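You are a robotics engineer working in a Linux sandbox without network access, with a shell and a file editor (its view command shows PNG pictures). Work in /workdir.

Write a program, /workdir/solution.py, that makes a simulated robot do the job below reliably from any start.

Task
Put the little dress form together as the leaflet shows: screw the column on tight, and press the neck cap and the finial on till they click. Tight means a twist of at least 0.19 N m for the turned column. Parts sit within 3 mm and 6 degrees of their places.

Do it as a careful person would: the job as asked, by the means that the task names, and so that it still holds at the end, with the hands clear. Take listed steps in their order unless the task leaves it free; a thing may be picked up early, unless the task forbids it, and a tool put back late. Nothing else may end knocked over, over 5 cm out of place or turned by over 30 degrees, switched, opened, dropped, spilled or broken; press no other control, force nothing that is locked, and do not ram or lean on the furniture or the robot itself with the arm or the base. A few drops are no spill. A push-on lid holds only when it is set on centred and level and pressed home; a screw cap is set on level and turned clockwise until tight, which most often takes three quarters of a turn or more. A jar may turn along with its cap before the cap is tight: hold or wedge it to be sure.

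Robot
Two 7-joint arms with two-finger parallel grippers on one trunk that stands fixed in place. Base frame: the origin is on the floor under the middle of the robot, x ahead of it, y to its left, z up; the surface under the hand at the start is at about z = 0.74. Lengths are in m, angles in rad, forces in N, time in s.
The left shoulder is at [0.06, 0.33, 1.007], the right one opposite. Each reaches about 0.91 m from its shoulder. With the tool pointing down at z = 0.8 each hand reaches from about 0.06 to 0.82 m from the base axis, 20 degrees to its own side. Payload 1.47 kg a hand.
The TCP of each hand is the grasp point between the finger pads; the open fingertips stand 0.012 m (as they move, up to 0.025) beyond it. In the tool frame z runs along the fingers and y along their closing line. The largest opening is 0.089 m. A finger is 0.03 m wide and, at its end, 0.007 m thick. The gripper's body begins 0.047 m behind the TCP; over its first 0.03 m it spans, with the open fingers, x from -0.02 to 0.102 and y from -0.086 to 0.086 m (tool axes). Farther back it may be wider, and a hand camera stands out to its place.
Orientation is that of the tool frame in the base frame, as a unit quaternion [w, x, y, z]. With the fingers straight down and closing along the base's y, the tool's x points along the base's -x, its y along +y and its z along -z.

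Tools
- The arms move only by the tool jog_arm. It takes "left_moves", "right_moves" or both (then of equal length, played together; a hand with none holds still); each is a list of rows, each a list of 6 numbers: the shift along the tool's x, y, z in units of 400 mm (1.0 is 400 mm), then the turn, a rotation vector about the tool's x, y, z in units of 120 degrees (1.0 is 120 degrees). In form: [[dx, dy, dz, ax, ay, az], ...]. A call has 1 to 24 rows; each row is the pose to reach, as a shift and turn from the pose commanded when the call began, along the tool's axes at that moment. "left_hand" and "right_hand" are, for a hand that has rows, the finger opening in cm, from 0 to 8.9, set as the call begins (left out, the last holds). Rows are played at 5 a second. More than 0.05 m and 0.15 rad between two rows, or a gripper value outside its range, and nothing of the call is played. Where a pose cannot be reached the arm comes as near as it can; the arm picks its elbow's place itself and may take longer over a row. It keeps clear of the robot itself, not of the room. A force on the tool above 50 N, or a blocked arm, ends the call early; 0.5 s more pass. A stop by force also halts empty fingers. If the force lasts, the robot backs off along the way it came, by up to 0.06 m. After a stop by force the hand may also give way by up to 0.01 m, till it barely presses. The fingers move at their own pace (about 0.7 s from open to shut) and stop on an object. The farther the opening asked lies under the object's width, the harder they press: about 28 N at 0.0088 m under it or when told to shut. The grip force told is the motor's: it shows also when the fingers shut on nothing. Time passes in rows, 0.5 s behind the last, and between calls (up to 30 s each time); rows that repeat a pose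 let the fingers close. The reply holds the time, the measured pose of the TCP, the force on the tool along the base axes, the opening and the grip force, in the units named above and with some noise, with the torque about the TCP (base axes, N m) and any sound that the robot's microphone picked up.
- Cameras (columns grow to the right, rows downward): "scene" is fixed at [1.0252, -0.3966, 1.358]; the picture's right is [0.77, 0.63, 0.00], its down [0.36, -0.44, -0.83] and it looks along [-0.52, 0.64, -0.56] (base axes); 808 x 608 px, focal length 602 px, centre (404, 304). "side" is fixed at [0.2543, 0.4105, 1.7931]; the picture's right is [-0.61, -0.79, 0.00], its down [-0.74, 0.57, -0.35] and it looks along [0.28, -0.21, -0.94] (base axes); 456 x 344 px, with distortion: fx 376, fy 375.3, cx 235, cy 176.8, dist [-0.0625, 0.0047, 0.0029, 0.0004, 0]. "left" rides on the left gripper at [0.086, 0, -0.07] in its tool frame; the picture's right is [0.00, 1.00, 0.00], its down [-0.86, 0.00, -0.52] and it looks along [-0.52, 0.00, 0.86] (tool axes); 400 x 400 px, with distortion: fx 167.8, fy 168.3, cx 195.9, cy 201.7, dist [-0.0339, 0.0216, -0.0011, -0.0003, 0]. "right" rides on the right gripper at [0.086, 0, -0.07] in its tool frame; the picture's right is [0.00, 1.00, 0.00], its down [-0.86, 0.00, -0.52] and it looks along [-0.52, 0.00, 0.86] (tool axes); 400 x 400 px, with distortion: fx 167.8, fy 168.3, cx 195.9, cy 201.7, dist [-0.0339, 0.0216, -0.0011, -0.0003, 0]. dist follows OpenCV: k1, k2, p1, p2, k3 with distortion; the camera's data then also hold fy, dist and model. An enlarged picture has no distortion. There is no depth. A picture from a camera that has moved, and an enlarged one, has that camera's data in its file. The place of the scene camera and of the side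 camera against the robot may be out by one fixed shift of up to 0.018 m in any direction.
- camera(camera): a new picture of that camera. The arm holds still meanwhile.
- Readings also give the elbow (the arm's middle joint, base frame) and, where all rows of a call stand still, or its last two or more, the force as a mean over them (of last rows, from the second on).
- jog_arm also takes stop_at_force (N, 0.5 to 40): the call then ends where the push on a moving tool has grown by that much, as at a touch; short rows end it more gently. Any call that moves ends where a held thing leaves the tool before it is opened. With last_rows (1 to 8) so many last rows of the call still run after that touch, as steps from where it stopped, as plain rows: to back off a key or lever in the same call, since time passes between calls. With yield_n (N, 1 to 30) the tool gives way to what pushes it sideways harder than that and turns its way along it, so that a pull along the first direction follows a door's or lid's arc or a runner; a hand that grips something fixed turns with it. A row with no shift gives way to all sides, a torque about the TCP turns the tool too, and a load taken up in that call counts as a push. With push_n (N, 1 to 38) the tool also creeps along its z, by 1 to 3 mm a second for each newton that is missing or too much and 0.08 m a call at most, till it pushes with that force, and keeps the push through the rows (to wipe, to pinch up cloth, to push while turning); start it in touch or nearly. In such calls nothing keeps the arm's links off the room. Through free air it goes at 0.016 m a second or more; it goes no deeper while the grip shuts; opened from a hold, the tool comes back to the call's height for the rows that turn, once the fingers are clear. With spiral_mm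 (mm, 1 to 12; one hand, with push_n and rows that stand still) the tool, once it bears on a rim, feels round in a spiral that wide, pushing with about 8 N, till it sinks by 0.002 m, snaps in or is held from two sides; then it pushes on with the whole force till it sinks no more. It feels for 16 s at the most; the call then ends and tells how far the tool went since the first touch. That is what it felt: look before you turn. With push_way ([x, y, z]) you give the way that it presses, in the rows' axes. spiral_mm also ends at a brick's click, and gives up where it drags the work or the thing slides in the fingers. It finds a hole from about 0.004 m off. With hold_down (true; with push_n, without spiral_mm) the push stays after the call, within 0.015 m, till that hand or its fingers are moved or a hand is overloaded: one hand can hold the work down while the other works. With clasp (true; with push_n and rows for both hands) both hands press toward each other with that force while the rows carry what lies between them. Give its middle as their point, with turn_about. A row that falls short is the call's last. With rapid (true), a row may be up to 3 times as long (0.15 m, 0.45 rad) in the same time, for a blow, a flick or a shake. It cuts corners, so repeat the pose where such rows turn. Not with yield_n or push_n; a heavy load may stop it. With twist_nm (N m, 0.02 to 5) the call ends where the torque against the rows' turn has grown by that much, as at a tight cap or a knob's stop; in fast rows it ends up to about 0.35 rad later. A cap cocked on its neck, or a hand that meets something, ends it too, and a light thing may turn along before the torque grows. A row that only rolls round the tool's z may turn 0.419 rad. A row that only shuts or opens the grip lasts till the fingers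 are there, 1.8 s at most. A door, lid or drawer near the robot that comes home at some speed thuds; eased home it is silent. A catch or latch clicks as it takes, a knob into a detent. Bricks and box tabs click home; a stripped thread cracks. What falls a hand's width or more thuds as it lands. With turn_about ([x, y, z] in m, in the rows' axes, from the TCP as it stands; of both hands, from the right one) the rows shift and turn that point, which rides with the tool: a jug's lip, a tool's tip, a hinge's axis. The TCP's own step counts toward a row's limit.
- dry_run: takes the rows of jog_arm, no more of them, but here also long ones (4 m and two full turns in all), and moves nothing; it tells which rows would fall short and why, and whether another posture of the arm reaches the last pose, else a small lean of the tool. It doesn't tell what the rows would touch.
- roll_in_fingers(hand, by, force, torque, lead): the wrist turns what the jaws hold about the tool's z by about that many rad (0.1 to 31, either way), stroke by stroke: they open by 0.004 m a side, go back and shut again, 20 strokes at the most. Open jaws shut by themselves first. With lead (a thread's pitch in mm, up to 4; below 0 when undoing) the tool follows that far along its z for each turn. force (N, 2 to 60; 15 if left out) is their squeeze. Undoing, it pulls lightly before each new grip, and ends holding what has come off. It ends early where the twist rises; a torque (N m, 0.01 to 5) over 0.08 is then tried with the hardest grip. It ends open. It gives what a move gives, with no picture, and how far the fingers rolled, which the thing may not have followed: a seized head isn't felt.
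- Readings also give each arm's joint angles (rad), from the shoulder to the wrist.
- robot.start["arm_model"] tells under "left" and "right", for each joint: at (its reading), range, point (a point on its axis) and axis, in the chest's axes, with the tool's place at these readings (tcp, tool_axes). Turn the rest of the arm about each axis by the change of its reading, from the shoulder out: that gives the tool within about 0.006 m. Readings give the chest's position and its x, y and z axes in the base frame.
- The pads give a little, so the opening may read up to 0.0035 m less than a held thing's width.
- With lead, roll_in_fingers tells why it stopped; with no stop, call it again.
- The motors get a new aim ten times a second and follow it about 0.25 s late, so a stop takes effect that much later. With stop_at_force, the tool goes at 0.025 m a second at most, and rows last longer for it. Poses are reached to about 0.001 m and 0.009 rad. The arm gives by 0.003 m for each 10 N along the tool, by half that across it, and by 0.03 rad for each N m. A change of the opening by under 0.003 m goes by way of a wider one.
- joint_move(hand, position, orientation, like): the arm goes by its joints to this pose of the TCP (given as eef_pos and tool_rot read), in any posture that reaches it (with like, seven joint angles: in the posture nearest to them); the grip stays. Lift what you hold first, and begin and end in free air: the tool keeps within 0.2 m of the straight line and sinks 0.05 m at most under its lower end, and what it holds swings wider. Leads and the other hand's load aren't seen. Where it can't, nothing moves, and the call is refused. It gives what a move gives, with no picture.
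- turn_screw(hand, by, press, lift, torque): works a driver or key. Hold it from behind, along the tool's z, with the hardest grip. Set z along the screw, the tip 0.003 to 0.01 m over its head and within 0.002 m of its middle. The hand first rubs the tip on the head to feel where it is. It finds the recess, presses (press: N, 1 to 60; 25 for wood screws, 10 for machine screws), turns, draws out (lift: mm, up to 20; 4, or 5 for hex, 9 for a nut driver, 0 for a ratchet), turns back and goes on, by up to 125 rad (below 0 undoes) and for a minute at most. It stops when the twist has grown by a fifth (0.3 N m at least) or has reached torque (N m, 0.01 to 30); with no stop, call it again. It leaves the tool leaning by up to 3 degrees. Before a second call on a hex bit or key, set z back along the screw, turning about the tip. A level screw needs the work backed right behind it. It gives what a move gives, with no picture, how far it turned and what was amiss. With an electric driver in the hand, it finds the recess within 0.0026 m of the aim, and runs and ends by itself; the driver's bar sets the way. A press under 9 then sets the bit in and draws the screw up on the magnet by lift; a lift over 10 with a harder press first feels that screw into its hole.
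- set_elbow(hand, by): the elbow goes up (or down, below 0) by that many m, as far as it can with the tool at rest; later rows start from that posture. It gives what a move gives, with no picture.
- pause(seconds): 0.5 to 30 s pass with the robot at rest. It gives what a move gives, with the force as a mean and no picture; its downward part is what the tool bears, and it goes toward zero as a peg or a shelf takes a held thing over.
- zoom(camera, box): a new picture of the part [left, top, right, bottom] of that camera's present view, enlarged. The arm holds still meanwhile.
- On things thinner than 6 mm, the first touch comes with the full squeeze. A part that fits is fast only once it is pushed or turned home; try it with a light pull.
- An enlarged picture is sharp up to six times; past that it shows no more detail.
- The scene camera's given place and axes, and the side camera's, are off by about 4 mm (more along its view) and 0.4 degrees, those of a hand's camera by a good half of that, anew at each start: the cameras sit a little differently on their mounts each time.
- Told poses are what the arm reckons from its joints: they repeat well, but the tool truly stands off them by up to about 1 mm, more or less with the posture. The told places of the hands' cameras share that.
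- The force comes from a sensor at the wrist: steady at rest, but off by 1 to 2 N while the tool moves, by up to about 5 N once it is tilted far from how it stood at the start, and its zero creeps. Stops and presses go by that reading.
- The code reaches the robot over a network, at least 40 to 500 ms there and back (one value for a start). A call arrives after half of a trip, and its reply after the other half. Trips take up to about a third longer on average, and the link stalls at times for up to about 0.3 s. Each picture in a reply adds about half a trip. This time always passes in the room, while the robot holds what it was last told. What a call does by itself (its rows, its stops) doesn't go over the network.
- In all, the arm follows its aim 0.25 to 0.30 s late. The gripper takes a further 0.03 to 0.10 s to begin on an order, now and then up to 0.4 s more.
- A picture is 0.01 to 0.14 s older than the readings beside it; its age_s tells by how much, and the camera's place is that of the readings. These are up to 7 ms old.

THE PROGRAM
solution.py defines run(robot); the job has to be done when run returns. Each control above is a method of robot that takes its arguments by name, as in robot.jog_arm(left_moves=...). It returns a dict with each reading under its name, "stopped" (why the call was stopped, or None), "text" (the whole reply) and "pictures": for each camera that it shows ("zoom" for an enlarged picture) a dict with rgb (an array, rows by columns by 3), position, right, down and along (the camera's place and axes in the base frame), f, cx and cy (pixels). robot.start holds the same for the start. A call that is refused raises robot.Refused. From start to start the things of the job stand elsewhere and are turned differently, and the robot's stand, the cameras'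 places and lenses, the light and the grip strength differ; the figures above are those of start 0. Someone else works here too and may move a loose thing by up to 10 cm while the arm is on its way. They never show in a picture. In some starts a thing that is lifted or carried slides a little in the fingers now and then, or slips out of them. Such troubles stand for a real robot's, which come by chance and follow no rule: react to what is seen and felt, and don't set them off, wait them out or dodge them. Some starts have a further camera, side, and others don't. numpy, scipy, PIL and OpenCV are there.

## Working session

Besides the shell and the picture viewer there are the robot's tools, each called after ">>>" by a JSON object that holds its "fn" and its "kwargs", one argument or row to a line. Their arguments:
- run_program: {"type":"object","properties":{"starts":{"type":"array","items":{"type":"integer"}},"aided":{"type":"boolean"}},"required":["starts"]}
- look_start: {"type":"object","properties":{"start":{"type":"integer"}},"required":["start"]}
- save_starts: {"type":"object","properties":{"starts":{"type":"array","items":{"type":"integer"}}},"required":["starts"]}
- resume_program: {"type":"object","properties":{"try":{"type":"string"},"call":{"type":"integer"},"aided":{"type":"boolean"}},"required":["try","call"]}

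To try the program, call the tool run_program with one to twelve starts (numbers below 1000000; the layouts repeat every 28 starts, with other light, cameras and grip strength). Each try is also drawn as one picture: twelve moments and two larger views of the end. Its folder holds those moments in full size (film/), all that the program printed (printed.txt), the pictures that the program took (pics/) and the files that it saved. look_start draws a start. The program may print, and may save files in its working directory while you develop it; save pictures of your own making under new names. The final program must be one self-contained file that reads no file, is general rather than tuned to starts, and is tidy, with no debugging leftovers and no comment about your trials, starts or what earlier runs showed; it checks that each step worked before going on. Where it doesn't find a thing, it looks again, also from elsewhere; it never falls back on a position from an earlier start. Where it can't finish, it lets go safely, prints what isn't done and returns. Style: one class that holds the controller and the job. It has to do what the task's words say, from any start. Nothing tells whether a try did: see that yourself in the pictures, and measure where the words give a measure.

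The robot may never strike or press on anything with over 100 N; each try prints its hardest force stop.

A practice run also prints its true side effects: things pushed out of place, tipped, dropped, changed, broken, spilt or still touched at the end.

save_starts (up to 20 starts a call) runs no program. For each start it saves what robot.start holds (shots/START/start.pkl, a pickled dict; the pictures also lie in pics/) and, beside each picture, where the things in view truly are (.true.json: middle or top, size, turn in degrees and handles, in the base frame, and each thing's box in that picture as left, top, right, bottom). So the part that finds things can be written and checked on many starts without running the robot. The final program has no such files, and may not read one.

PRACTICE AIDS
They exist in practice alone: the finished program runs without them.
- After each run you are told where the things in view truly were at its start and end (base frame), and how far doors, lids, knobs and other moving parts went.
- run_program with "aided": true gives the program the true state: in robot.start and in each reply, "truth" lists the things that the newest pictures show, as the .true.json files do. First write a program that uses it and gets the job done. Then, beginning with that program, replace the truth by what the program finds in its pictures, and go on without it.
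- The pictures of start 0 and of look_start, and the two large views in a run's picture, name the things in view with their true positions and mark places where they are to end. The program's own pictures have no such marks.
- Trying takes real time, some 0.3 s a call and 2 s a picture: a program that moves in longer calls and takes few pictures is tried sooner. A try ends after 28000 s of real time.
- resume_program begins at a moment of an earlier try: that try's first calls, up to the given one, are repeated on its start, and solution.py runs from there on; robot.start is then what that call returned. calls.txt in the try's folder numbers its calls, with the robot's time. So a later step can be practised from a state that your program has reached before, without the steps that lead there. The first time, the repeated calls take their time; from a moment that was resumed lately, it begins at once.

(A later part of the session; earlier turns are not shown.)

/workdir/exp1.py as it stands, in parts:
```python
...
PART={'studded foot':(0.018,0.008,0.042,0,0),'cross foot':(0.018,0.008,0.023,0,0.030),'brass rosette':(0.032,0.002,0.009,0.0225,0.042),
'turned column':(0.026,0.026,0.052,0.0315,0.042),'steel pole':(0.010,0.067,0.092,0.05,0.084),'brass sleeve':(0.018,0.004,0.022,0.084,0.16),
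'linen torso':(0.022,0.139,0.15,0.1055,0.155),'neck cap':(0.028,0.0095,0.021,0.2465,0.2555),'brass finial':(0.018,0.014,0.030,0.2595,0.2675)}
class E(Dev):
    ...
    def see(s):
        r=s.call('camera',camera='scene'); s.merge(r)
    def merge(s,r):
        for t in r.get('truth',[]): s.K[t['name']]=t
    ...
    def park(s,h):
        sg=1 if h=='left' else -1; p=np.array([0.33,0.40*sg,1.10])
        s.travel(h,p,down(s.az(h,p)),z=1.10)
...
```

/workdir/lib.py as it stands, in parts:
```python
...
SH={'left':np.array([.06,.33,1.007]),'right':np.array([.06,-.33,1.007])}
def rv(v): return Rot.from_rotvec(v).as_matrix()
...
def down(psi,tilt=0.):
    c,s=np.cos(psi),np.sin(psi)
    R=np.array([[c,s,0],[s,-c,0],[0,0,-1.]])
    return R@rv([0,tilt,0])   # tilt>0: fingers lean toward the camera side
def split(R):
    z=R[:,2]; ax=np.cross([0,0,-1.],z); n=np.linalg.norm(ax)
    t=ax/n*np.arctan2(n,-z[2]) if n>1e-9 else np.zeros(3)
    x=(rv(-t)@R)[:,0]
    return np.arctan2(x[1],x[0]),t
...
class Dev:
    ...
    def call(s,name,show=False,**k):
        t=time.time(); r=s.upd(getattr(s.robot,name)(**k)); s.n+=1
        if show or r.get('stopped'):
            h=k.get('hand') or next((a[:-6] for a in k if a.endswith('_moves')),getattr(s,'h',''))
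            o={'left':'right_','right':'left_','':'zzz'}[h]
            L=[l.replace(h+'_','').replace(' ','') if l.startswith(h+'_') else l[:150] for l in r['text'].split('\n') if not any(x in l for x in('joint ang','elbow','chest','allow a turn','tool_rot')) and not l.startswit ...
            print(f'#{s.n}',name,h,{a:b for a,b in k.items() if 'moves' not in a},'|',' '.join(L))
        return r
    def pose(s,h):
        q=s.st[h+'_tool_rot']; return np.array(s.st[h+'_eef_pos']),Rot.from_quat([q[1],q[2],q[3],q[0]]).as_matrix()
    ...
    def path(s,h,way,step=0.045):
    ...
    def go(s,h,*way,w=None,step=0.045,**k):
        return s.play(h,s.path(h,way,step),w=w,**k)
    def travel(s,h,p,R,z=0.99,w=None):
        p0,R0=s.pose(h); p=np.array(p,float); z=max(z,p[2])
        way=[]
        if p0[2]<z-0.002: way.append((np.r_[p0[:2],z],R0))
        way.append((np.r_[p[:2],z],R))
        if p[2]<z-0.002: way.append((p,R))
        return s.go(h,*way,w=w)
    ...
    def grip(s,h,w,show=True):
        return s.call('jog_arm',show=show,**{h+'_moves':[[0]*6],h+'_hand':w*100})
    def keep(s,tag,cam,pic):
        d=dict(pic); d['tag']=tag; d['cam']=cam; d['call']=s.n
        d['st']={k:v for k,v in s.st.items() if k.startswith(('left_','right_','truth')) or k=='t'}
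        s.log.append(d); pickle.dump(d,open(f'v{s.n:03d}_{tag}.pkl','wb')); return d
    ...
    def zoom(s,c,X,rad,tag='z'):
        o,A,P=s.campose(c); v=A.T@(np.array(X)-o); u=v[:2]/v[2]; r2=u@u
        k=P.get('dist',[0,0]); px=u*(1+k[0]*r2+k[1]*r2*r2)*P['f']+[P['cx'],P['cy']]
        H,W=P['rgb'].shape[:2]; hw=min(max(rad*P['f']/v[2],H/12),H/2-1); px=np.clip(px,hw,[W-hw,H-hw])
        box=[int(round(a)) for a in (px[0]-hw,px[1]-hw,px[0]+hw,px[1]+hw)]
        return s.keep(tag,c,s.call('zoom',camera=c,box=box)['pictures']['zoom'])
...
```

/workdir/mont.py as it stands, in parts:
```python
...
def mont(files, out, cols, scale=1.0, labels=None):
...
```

View /workdir/tmp/m.png

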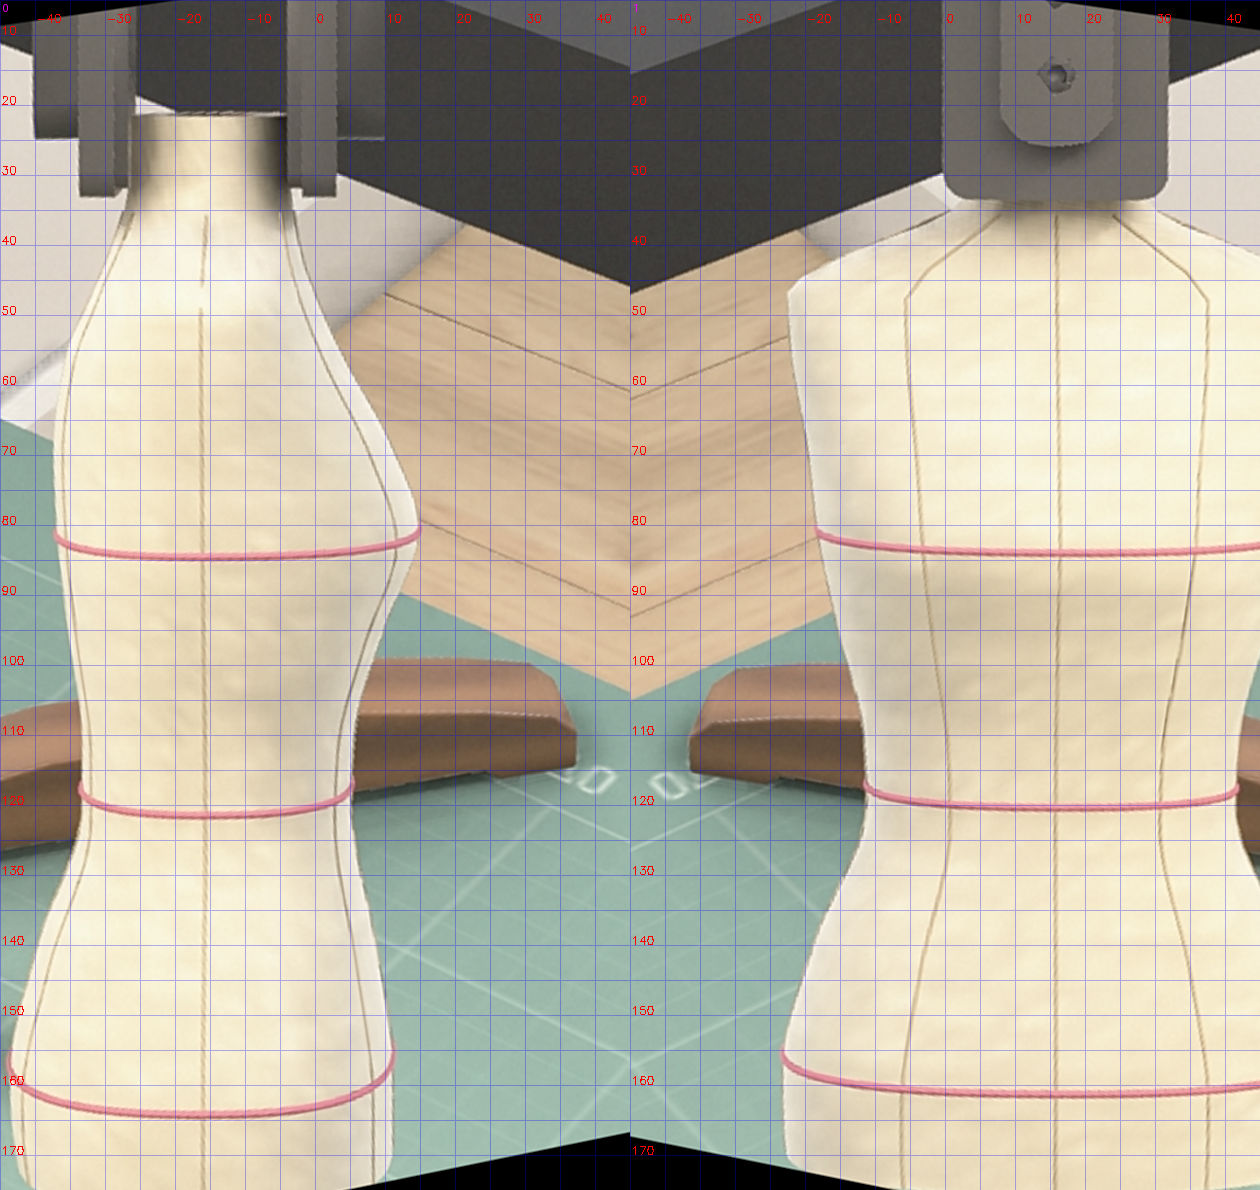

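```bash
cd /workdir && cat > solution.py <<'EOF'
import sys; sys.path.insert(0,'/workdir')
from exp1 import *
def run(robot):
    d=E(robot); d.K={}; d.merge(robot.start); pickle.dump(robot.start,open('start.pkl','wb'))
    for h in SH: d.park(h)
    for h,sg in (('left',1),('right',-1)):
        for k,(p,psi,t) in enumerate([((0.52,0.26*sg,1.08),0,0.17),((0.36,0.16*sg,1.06),0.25*sg,0.65)]):
            d.go(h,(np.array(p),down(psi,t)))
            r=d.call('camera',camera=h); d.merge(r); d.keep(f'wide{k}',h,r['pictures'][h])
            P=r['pictures'][h]; H,W=P['rgb'].shape[:2]; f=P['f']; s=int(f*0.74); x0=int(P['cx'])-s; y0=int(P['cy']+0.22*f)-2*s
            y0=max(y0,0); x0=max(x0,0)
            for i in range(2):
                for j in range(2):
                    r=d.call('zoom',camera=h,box=[x0+j*s,y0+i*s,x0+(j+1)*s,y0+(i+1)*s]); d.merge(r); d.keep(f'tile{k}',h,r['pictures']['zoom'])
        d.go(h,(np.array([0.42,0.2*sg,1.08]),down(0,0.3)))
        for w in (0.089,0.03):
            d.grip(h,w,show=False); d.call('jog_arm',**{h+'_moves':[[0]*6]}); p,R=d.pose(h); d.zoom(h,p+R@[0.008,0,0.012],w/2+0.02,'fing')
        d.grip(h,0.089,show=False)
        d.park(h)
    d.see()
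    for h in SH:
        for n in PART:
            t=d.K.get(n)
            if t is None: continue
            c=np.array(t['centre'])
            if h!=min(SH,key=lambda h:np.linalg.norm((c-SH[h])[:2])): continue
            top=t['foot_top_z'][1]; tz=max(top+0.07,0.83); to=np.array(d.K['linen torso']['centre']); po=np.array(d.K['steel pole']['centre'])
            if np.linalg.norm((to-c)[:2])<0.2: tz=max(tz,0.945)
            if np.linalg.norm((po-c)[:2])<0.15: tz=max(tz,0.885)
            az=d.az(h,c); rad=np.array([np.cos(az),np.sin(az),0]); dist=np.linalg.norm((c-SH[h])[:2])
            far=c[0]>0.66 or dist>0.64
            for k,psi in enumerate((az,az+(1.4 if h=='right' else -1.4))):
                tilt=0.5 if far else 0.0
                R=rv(np.cross([0,0,-1.],rad)*tilt)@down(psi); p=c-R[:,2]*(tz-c[2])/np.cos(tilt)
                d.travel(h,p,R,z=0.97); d.zoom(h,c,max(t['size'])*0.6+0.012,'near_'+n.split()[0][:3]+n.split()[1][:3]); d.merge(d.st)
        p,R=d.pose(h); d.go(h,(np.r_[p[:2],1.0],R)); d.park(h)
    json.dump(d.K,open('truth.json','w'))
EOF
```

```text
(no output)
```

>>> {"fn": "run_program", "kwargs": {
  "starts": [0,2,4,5,8,10,37,41,34,35,40,29],
  "aided": true
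}}

```text
start 0: the program ran to its end; ended at 131 s after 89 calls; force stops 0; side effects: none; picture: runs/011_start0/film.png
truly, at the start (base frame, m): studded foot middle [0.681, 0.013, 0.761], turned 43.0 degrees; cross foot middle [0.438, 0.033, 0.751], turned -139.0 degrees; brass rosette middle [0.65, 0.372, 0.751], turned -21.0 degrees; steel pole middle [0.609, 0.341, 0.794], turned -92.0 degrees; brass sleeve middle [0.473, 0.124, 0.751], turned 74.0 degrees; linen torso middle [0.596, -0.116, 0.823], turned 106.0 degrees; turned column middle [0.487, 0.436, 0.766], turned 79.0 degrees; neck cap middle [0.717, -0.109, 0.75], turned -139.0 degrees; brass finial middle [0.526, 0.024, 0.755], turned 125.0 degrees; torso board middle [0.538, -0.186, 0.75], turned -106.0 degrees; stand parts board middle [0.544, 0.277, 0.755], turned -92.0 degrees
truly, at the end (base frame, m): studded foot middle [0.681, 0.013, 0.761], turned 43.0 degrees; cross foot middle [0.438, 0.033, 0.751], turned -139.0 degrees; brass rosette middle [0.65, 0.372, 0.751], turned -21.0 degrees; steel pole middle [0.609, 0.341, 0.794], turned -92.0 degrees; brass sleeve middle [0.473, 0.124, 0.751], turned 74.0 degrees; linen torso middle [0.596, -0.116, 0.823], turned 106.0 degrees; turned column middle [0.487, 0.436, 0.766], turned 79.0 degrees; neck cap middle [0.717, -0.109, 0.75], turned -139.0 degrees; brass finial middle [0.526, 0.024, 0.755], turned 125.0 degrees; stand parts board middle [0.544, 0.277, 0.755], turned -92.0 degrees

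start 2: the program ran to its end; ended at 124 s after 88 calls; force stops 0; side effects: none; picture: runs/011_start2/film.png
truly, at the start (base frame, m): studded foot middle [0.481, -0.235, 0.761], turned -100.0 degrees; cross foot middle [0.507, 0.195, 0.759], turned -110.0 degrees; brass rosette middle [0.609, -0.09, 0.744], turned -138.0 degrees; steel pole middle [0.671, 0.163, 0.794], turned -121.0 degrees; brass sleeve middle [0.751, -0.022, 0.751], turned -35.0 degrees; linen torso middle [0.742, -0.186, 0.815], turned -106.0 degrees; turned column middle [0.497, -0.087, 0.766], turned -85.0 degrees; neck cap middle [0.576, -0.276, 0.758], turned 98.0 degrees; brass finial middle [0.749, -0.372, 0.755], turned 136.0 degrees; torso board middle [0.606, -0.338, 0.75], turned -92.0 degrees; stand parts board middle [0.584, 0.137, 0.755], turned -121.0 degrees
truly, at the end (base frame, m): studded foot middle [0.481, -0.235, 0.761], turned -100.0 degrees; cross foot middle [0.507, 0.195, 0.759], turned -110.0 degrees; brass rosette middle [0.609, -0.09, 0.744], turned -138.0 degrees; steel pole middle [0.671, 0.163, 0.794], turned -121.0 degrees; brass sleeve middle [0.751, -0.022, 0.751], turned -35.0 degrees; linen torso middle [0.742, -0.186, 0.815], turned -106.0 degrees; turned column middle [0.497, -0.087, 0.766], turned -85.0 degrees; neck cap middle [0.576, -0.276, 0.758], turned 98.0 degrees; brass finial middle [0.749, -0.372, 0.755], turned 136.0 degrees

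start 4: the program ran to its end; ended at 164 s after 88 calls; force stops 0; side effects: none; picture: runs/011_start4/film.png
truly, at the start (base frame, m): studded foot middle [0.636, 0.062, 0.761], turned 68.0 degrees; cross foot middle [0.698, 0.229, 0.758], turned 86.0 degrees; brass rosette middle [0.629, 0.374, 0.751], turned -51.0 degrees; steel pole middle [0.679, 0.341, 0.794], turned -84.0 degrees; brass sleeve middle [0.474, 0.241, 0.751], turned 88.0 degrees; linen torso middle [0.622, -0.374, 0.815], turned 116.0 degrees; turned column middle [0.634, 0.261, 0.774], turned -168.0 degrees; neck cap middle [0.723, -0.217, 0.75], turned -40.0 degrees; brass finial middle [0.641, -0.086, 0.755], turned -80.0 degrees; torso board middle [0.62, -0.205, 0.75], turned -90.0 degrees; stand parts board middle [0.624, 0.268, 0.755], turned -84.0 degrees
truly, at the end (base frame, m): studded foot middle [0.636, 0.062, 0.761], turned 68.0 degrees; cross foot middle [0.698, 0.229, 0.758], turned 86.0 degrees; brass rosette middle [0.629, 0.374, 0.751], turned -51.0 degrees; steel pole middle [0.679, 0.341, 0.794], turned -84.0 degrees; brass sleeve middle [0.474, 0.241, 0.751], turned 88.0 degrees; linen torso middle [0.622, -0.374, 0.815], turned 116.0 degrees; turned column middle [0.634, 0.261, 0.774], turned -168.0 degrees; neck cap middle [0.723, -0.217, 0.75], turned -40.0 degrees; brass finial middle [0.641, -0.086, 0.755], turned -80.0 degrees

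start 5: the program ran to its end; ended at 123 s after 87 calls; force stops 0; side effects: none; picture: runs/011_start5/film.png
truly, at the start (base frame, m): studded foot middle [0.801, 0.021, 0.761], turned -176.0 degrees; cross foot middle [0.568, 0.271, 0.759], turned -41.0 degrees; brass rosette middle [0.501, 0.063, 0.744], turned 75.0 degrees; steel pole middle [0.684, 0.35, 0.794], turned -90.0 degrees; brass sleeve middle [0.685, 0.437, 0.751], turned 72.0 degrees; linen torso middle [0.625, 0.067, 0.815], turned 44.0 degrees; turned column middle [0.466, 0.313, 0.766], turned 106.0 degrees; neck cap middle [0.749, -0.184, 0.75], turned -88.0 degrees; brass finial middle [0.529, -0.102, 0.755], turned 172.0 degrees; torso board middle [0.592, -0.188, 0.75], turned -84.0 degrees; stand parts board middle [0.622, 0.284, 0.755], turned -90.0 degrees
truly, at the end (base frame, m): studded foot middle [0.801, 0.021, 0.761], turned -176.0 degrees; cross foot middle [0.568, 0.271, 0.759], turned -41.0 degrees; brass rosette middle [0.501, 0.063, 0.744], turned 75.0 degrees; steel pole middle [0.684, 0.35, 0.794], turned -90.0 degrees; brass sleeve middle [0.685, 0.437, 0.751], turned 72.0 degrees; linen torso middle [0.625, 0.067, 0.815], turned 44.0 degrees; turned column middle [0.466, 0.313, 0.766], turned 106.0 degrees; neck cap middle [0.749, -0.184, 0.75], turned -88.0 degrees; brass finial middle [0.529, -0.102, 0.755], turned 172.0 degrees

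start 8: the program ran to its end; ended at 132 s after 89 calls; force stops 0; side effects: none; picture: runs/011_start8/film.png
truly, at the start (base frame, m): studded foot middle [0.562, -0.095, 0.761], turned 137.0 degrees; cross foot middle [0.544, 0.204, 0.756], turned 73.0 degrees; brass rosette middle [0.695, 0.299, 0.744], turned -171.0 degrees; steel pole middle [0.722, 0.231, 0.794], turned -90.0 degrees; brass sleeve middle [0.669, -0.011, 0.751], turned 42.0 degrees; linen torso middle [0.5, -0.221, 0.769], turned -97.0 degrees; turned column middle [0.723, 0.003, 0.766], turned -173.0 degrees; neck cap middle [0.757, -0.289, 0.75], turned 92.0 degrees; brass finial middle [0.567, -0.3, 0.755], turned 69.0 degrees; stand parts board middle [0.66, 0.165, 0.755], turned -90.0 degrees; torso board middle [0.67, -0.305, 0.75], turned -90.0 degrees
truly, at the end (base frame, m): studded foot middle [0.562, -0.095, 0.761], turned 137.0 degrees; cross foot middle [0.544, 0.204, 0.756], turned 73.0 degrees; brass rosette middle [0.695, 0.299, 0.744], turned -171.0 degrees; steel pole middle [0.722, 0.231, 0.794], turned -90.0 degrees; brass sleeve middle [0.669, -0.011, 0.751], turned 42.0 degrees; linen torso middle [0.5, -0.221, 0.769], turned -97.0 degrees; turned column middle [0.723, 0.003, 0.766], turned -173.0 degrees; neck cap middle [0.757, -0.289, 0.75], turned 92.0 degrees; brass finial middle [0.567, -0.3, 0.755], turned 69.0 degrees

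start 10: the program ran to its end; ended at 151 s after 89 calls; force stops 0; side effects: none; picture: runs/011_start10/film.png
truly, at the start (base frame, m): studded foot middle [0.519, -0.05, 0.761], turned -9.0 degrees; cross foot middle [0.723, -0.191, 0.751], turned -179.0 degrees; brass rosette middle [0.466, -0.151, 0.744], turned 88.0 degrees; steel pole middle [0.595, 0.223, 0.794], turned -62.0 degrees; brass sleeve middle [0.754, 0.116, 0.751], turned -4.0 degrees; linen torso middle [0.657, -0.277, 0.823], turned -142.0 degrees; turned column middle [0.452, 0.064, 0.753], turned -61.0 degrees; neck cap middle [0.482, -0.224, 0.75], turned 151.0 degrees; brass finial middle [0.519, -0.291, 0.755], turned 60.0 degrees; stand parts board middle [0.571, 0.136, 0.755], turned -62.0 degrees; torso board middle [0.621, -0.338, 0.75], turned -89.0 degrees
truly, at the end (base frame, m): studded foot middle [0.519, -0.05, 0.761], turned -9.0 degrees; cross foot middle [0.723, -0.191, 0.751], turned -179.0 degrees; brass rosette middle [0.466, -0.151, 0.744], turned 88.0 degrees; steel pole middle [0.595, 0.223, 0.794], turned -62.0 degrees; brass sleeve middle [0.754, 0.116, 0.751], turned -4.0 degrees; linen torso middle [0.657, -0.277, 0.823], turned -142.0 degrees; turned column middle [0.452, 0.064, 0.753], turned -61.0 degrees; neck cap middle [0.482, -0.224, 0.75], turned 151.0 degrees; brass finial middle [0.519, -0.291, 0.755], turned 60.0 degrees

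start 37: the program ran to its end; ended at 131 s after 89 calls; force stops 0; side effects: none; picture: runs/011_start37/film.png
truly, at the start (base frame, m): studded foot middle [0.569, -0.149, 0.761], turned 10.0 degrees; cross foot middle [0.429, 0.135, 0.756], turned 58.0 degrees; brass rosette middle [0.5, 0.013, 0.744], turned -104.0 degrees; steel pole middle [0.622, 0.231, 0.794], turned -90.0 degrees; brass sleeve middle [0.633, 0.017, 0.751], turned -50.0 degrees; linen torso middle [0.698, -0.047, 0.815], turned 4.0 degrees; turned column middle [0.675, 0.314, 0.766], turned 155.0 degrees; neck cap middle [0.61, -0.088, 0.75], turned -82.0 degrees; brass finial middle [0.516, -0.257, 0.763], turned 180.0 degrees; stand parts board middle [0.56, 0.165, 0.755], turned -90.0 degrees; torso board middle [0.531, -0.318, 0.75], turned -121.0 degrees
truly, at the end (base frame, m): studded foot middle [0.569, -0.149, 0.761], turned 10.0 degrees; cross foot middle [0.429, 0.135, 0.756], turned 58.0 degrees; brass rosette middle [0.5, 0.013, 0.744], turned -104.0 degrees; steel pole middle [0.622, 0.231, 0.794], turned -90.0 degrees; brass sleeve middle [0.633, 0.017, 0.751], turned -50.0 degrees; linen torso middle [0.698, -0.047, 0.815], turned 4.0 degrees; turned column middle [0.675, 0.314, 0.766], turned 155.0 degrees; neck cap middle [0.61, -0.088, 0.75], turned -82.0 degrees; brass finial middle [0.516, -0.257, 0.763], turned 180.0 degrees; torso board middle [0.531, -0.318, 0.75], turned -121.0 degrees

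start 41: the program ran to its end; ended at 131 s after 90 calls; force stops 0; side effects: none; picture: runs/011_start41/film.png
truly, at the start (base frame, m): studded foot middle [0.546, 0.113, 0.761], turned -48.0 degrees; cross foot middle [0.7, 0.417, 0.751], turned -89.0 degrees; brass rosette middle [0.724, 0.147, 0.744], turned 142.0 degrees; steel pole middle [0.633, 0.387, 0.794], turned -90.0 degrees; brass sleeve middle [0.663, 0.054, 0.751], turned -73.0 degrees; linen torso middle [0.661, -0.088, 0.823], turned 92.0 degrees; turned column middle [0.479, 0.451, 0.766], turned -1.0 degrees; neck cap middle [0.755, -0.08, 0.75], turned 5.0 degrees; brass finial middle [0.603, -0.148, 0.763], turned 80.0 degrees; torso board middle [0.626, -0.154, 0.75], turned -92.0 degrees; stand parts board middle [0.57, 0.321, 0.755], turned -90.0 degrees
truly, at the end (base frame, m): studded foot middle [0.546, 0.113, 0.761], turned -48.0 degrees; cross foot middle [0.7, 0.417, 0.751], turned -89.0 degrees; brass rosette middle [0.724, 0.147, 0.744], turned 142.0 degrees; steel pole middle [0.633, 0.387, 0.794], turned -90.0 degrees; brass sleeve middle [0.663, 0.054, 0.751], turned -73.0 degrees; linen torso middle [0.661, -0.088, 0.823], turned 92.0 degrees; turned column middle [0.479, 0.451, 0.766], turned -1.0 degrees; neck cap middle [0.755, -0.08, 0.75], turned 5.0 degrees; brass finial middle [0.603, -0.148, 0.763], turned 80.0 degrees; stand parts board middle [0.57, 0.321, 0.755], turned -90.0 degrees

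start 34: the program ran to its end; ended at 144 s after 89 calls; force stops 0; side effects: none; picture: runs/011_start34/film.png
truly, at the start (base frame, m): studded foot middle [0.645, -0.113, 0.761], turned -88.0 degrees; cross foot middle [0.543, -0.075, 0.751], turned -172.0 degrees; brass rosette middle [0.662, 0.258, 0.744], turned 165.0 degrees; steel pole middle [0.66, 0.177, 0.794], turned -91.0 degrees; brass sleeve middle [0.59, -0.135, 0.751], turned 75.0 degrees; linen torso middle [0.517, -0.187, 0.815], turned 108.0 degrees; turned column middle [0.579, 0.21, 0.774], turned -125.0 degrees; neck cap middle [0.685, -0.448, 0.75], turned 0.0 degrees; brass finial middle [0.696, -0.166, 0.755], turned 136.0 degrees; torso board middle [0.595, -0.378, 0.75], turned -86.0 degrees; stand parts board middle [0.597, 0.112, 0.755], turned -91.0 degrees
truly, at the end (base frame, m): studded foot middle [0.645, -0.113, 0.761], turned -88.0 degrees; cross foot middle [0.543, -0.075, 0.751], turned -172.0 degrees; brass rosette middle [0.662, 0.258, 0.744], turned 165.0 degrees; steel pole middle [0.66, 0.177, 0.794], turned -91.0 degrees; brass sleeve middle [0.59, -0.135, 0.751], turned 75.0 degrees; linen torso middle [0.517, -0.187, 0.815], turned 108.0 degrees; turned column middle [0.579, 0.21, 0.774], turned -125.0 degrees; neck cap middle [0.685, -0.448, 0.75], turned 0.0 degrees; brass finial middle [0.696, -0.166, 0.755], turned 136.0 degrees; torso board middle [0.595, -0.378, 0.75], turned -86.0 degrees

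start 35: the program ran to its end; ended at 134 s after 89 calls; force stops 0; side effects: none; picture: runs/011_start35/film.png
truly, at the start (base frame, m): studded foot middle [0.734, 0.031, 0.761], turned -9.0 degrees; cross foot middle [0.513, 0.373, 0.751], turned 38.0 degrees; brass rosette middle [0.659, -0.049, 0.744], turned -63.0 degrees; steel pole middle [0.674, 0.333, 0.794], turned -88.0 degrees; brass sleeve middle [0.459, 0.15, 0.751], turned 81.0 degrees; linen torso middle [0.503, 0.08, 0.815], turned -158.0 degrees; turned column middle [0.598, 0.252, 0.774], turned 89.0 degrees; neck cap middle [0.603, 0.008, 0.75], turned -19.0 degrees; brass finial middle [0.603, -0.166, 0.763], turned -39.0 degrees; torso board middle [0.612, -0.19, 0.75], turned -101.0 degrees; stand parts board middle [0.615, 0.265, 0.755], turned -88.0 degrees
truly, at the end (base frame, m): studded foot middle [0.734, 0.031, 0.761], turned -9.0 degrees; cross foot middle [0.513, 0.373, 0.751], turned 38.0 degrees; brass rosette middle [0.659, -0.049, 0.744], turned -63.0 degrees; steel pole middle [0.674, 0.333, 0.794], turned -88.0 degrees; brass sleeve middle [0.459, 0.15, 0.751], turned 81.0 degrees; linen torso middle [0.503, 0.08, 0.815], turned -158.0 degrees; turned column middle [0.598, 0.252, 0.774], turned 89.0 degrees; neck cap middle [0.603, 0.008, 0.75], turned -19.0 degrees; brass finial middle [0.603, -0.166, 0.763], turned -39.0 degrees
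truly, parts that move: pink box inner wall turns from 90 (shut) to 0 (open) degrees: 0 at the start, 0 to 0 on the way, 0 at the end

start 40: the program ran to its end; ended at 178 s after 88 calls; force stops 0; side effects: none; picture: runs/011_start40/film.png
truly, at the start (base frame, m): studded foot middle [0.636, -0.002, 0.761], turned -95.0 degrees; cross foot middle [0.813, 0.016, 0.751], turned 27.0 degrees; brass rosette middle [0.696, 0.364, 0.744], turned -70.0 degrees; steel pole middle [0.711, 0.283, 0.794], turned -88.0 degrees; brass sleeve middle [0.51, -0.008, 0.751], turned -51.0 degrees; linen torso middle [0.634, -0.35, 0.823], turned 1.0 degrees; turned column middle [0.691, -0.132, 0.766], turned 95.0 degrees; neck cap middle [0.72, -0.33, 0.75], turned -138.0 degrees; brass finial middle [0.783, -0.174, 0.755], turned 80.0 degrees; stand parts board middle [0.651, 0.216, 0.755], turned -88.0 degrees; torso board middle [0.649, -0.267, 0.75], turned -97.0 degrees
truly, at the end (base frame, m): studded foot middle [0.636, -0.002, 0.761], turned -95.0 degrees; cross foot middle [0.813, 0.016, 0.751], turned 27.0 degrees; brass rosette middle [0.696, 0.364, 0.744], turned -70.0 degrees; steel pole middle [0.711, 0.283, 0.794], turned -88.0 degrees; brass sleeve middle [0.51, -0.008, 0.751], turned -51.0 degrees; linen torso middle [0.634, -0.35, 0.823], turned 1.0 degrees; turned column middle [0.691, -0.132, 0.766], turned 95.0 degrees; neck cap middle [0.72, -0.33, 0.75], turned -138.0 degrees; brass finial middle [0.783, -0.174, 0.755], turned 80.0 degrees

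start 29: the program ran to its end; ended at 137 s after 89 calls; force stops 0; side effects: none; picture: runs/011_start29/film.png
truly, at the start (base frame, m): studded foot middle [0.452, -0.054, 0.761], turned 25.0 degrees; cross foot middle [0.642, -0.062, 0.751], turned 177.0 degrees; brass rosette middle [0.565, 0.023, 0.744], turned -131.0 degrees; steel pole middle [0.655, 0.347, 0.794], turned -96.0 degrees; brass sleeve middle [0.568, 0.12, 0.751], turned -89.0 degrees; linen torso middle [0.684, 0.011, 0.815], turned -76.0 degrees; turned column middle [0.411, 0.043, 0.766], turned 62.0 degrees; neck cap middle [0.567, -0.346, 0.75], turned -97.0 degrees; brass finial middle [0.503, 0.03, 0.755], turned 28.0 degrees; torso board middle [0.559, -0.213, 0.75], turned -91.0 degrees; stand parts board middle [0.586, 0.287, 0.755], turned -96.0 degrees
truly, at the end (base frame, m): studded foot middle [0.452, -0.054, 0.761], turned 25.0 degrees; cross foot middle [0.642, -0.062, 0.751], turned 177.0 degrees; brass rosette middle [0.565, 0.023, 0.744], turned -131.0 degrees; steel pole middle [0.655, 0.347, 0.794], turned -96.0 degrees; brass sleeve middle [0.568, 0.12, 0.751], turned -89.0 degrees; linen torso middle [0.684, 0.011, 0.815], turned -76.0 degrees; turned column middle [0.411, 0.043, 0.766], turned 62.0 degrees; neck cap middle [0.567, -0.346, 0.75], turned -97.0 degrees; brass finial middle [0.503, 0.03, 0.755], turned 28.0 degrees
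```

```bash
cd /workdir && cat > data.py <<'EOF'
import pickle,glob,json,numpy as np,cv2
def load(f): return pickle.load(open(f,'rb'))
def mosaic(tiles):
    f=tiles[0]['f']; cx=max(t['cx'] for t in tiles); cy=max(t['cy'] for t in tiles)
    offs=[(int(round(cx-t['cx'])),int(round(cy-t['cy']))) for t in tiles]; h,w=tiles[0]['rgb'].shape[:2]
    im=np.zeros((max(o[1] for o in offs)+h,max(o[0] for o in offs)+w,3),'u1')
    for t,(x,y) in zip(tiles,offs): im[y:y+h,x:x+w]=t['rgb']
    return dict(tiles[0],rgb=im,cx=cx,cy=cy)
def survey(run):
    fs=sorted(glob.glob(run+'/v*_tile*.pkl')); return [mosaic([load(f) for f in fs[i:i+4]]) for i in range(0,len(fs),4)]
RUNS=sorted(glob.glob('/workdir/runs/011_*'))
EOF
python3 -c "
from data import *; from mont import mont
for f in sorted(glob.glob(RUNS[0]+'/v*tile0*'))[:4]: d=load(f); print(d['f'],d['cx'],d['cy'],d['rgb'].shape)
ims=[];L=[]
for r in RUNS[:3]:
    for v in survey(r): ims.append(v['rgb']); L.append(r[-7:])
mont(ims,'tmp/a.png',4,0.6,L)
for r in RUNS:
    s=load(r+'/start.pkl'); print(r[-7:],[(s['pictures'][h]['f'],s['pictures'][h]['rgb'].shape[:2]) for h in ('left','right')])
"
```

```text
534.7 402.6 644.3 (400, 400, 3)
534.4 2.8 644.0 (400, 400, 3)
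534.4 402.8 249.9 (400, 400, 3)
533.6 2.8 249.8 (400, 400, 3)
_start0 [(167.8, (400, 400)), (167.8, (400, 400))]
start10 [(167.8, (400, 400)), (167.8, (400, 400))]
_start2 [(167.8, (400, 400)), (167.8, (400, 400))]
start29 [(167.8, (400, 400)), (167.8, (400, 400))]
start34 [(167.8, (400, 400)), (167.8, (400, 400))]
start35 [(167.8, (400, 400)), (167.8, (400, 400))]
start37 [(167.8, (400, 400)), (167.8, (400, 400))]
_start4 [(167.8, (400, 400)), (167.8, (400, 400))]
start40 [(167.8, (400, 400)), (167.8, (400, 400))]
start41 [(167.8, (400, 400)), (167.8, (400, 400))]
_start5 [(167.8, (400, 400)), (167.8, (400, 400))]
_start8 [(167.8, (400, 400)), (167.8, (400, 400))]
```

View /workdir/tmp/a.png

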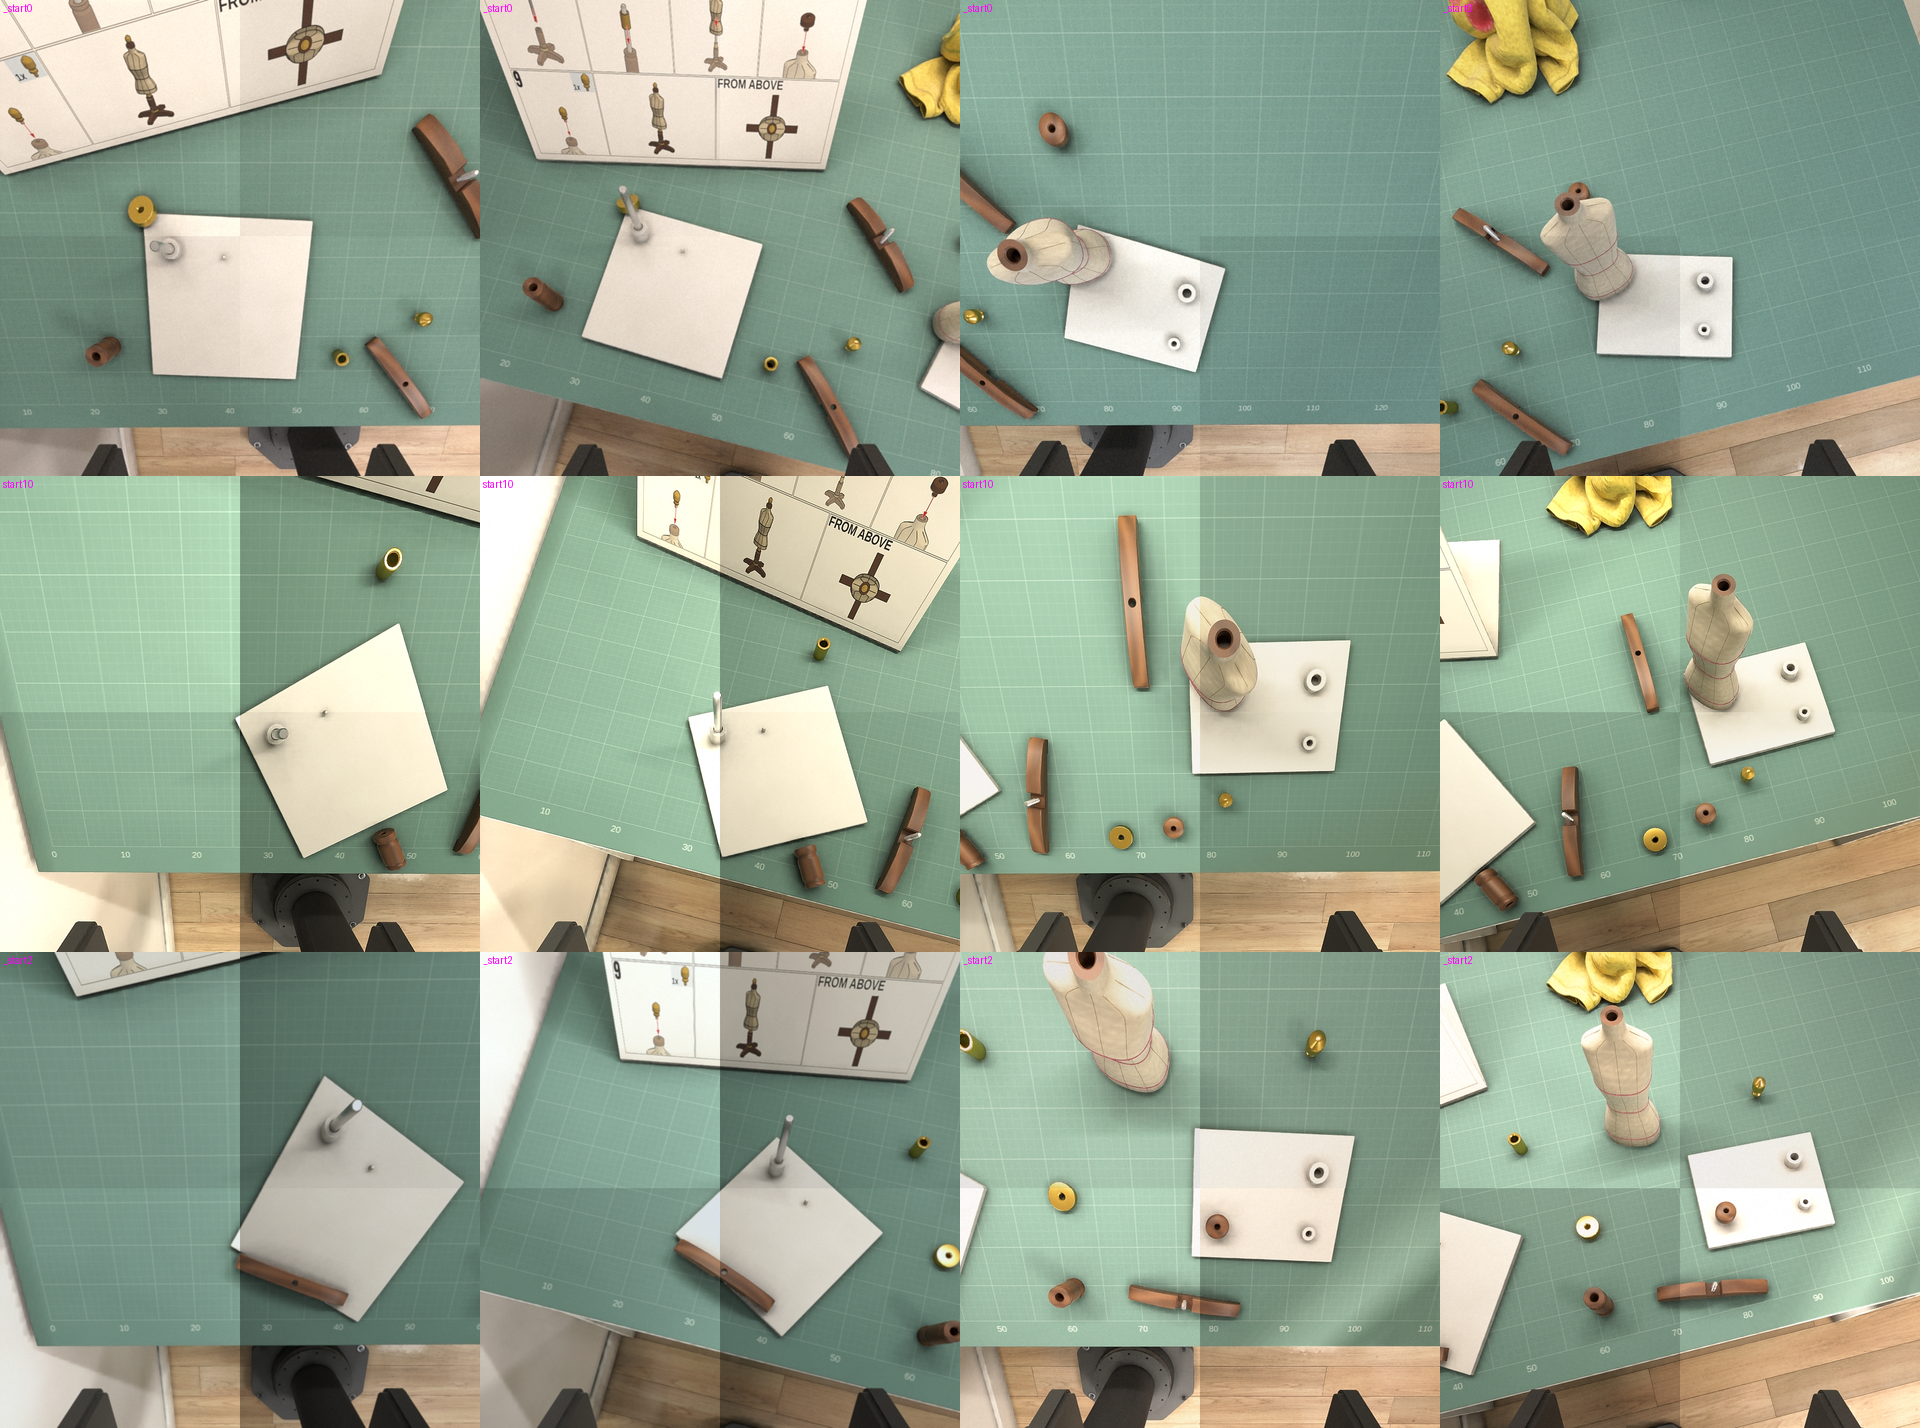

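```bash
cd /workdir && python3 -c "
from data import *; from mont import mont
ims=[];L=[]
for r in RUNS:
    for n in 'stufoo crofoo braros turcol stepol brasle lintor neccap brafin'.split():
        f=sorted(glob.glob(r+f'/v*near_{n}*'))[0]; ims.append(load(f)['rgb']); L.append(r.split('start')[1])
    ims.append(load(sorted(glob.glob(r+'/v*fing*'))[1])['rgb']); L.append('')
mont(ims,'tmp/a.png',10,0.45,L)
"
```

```text
(no output)
```

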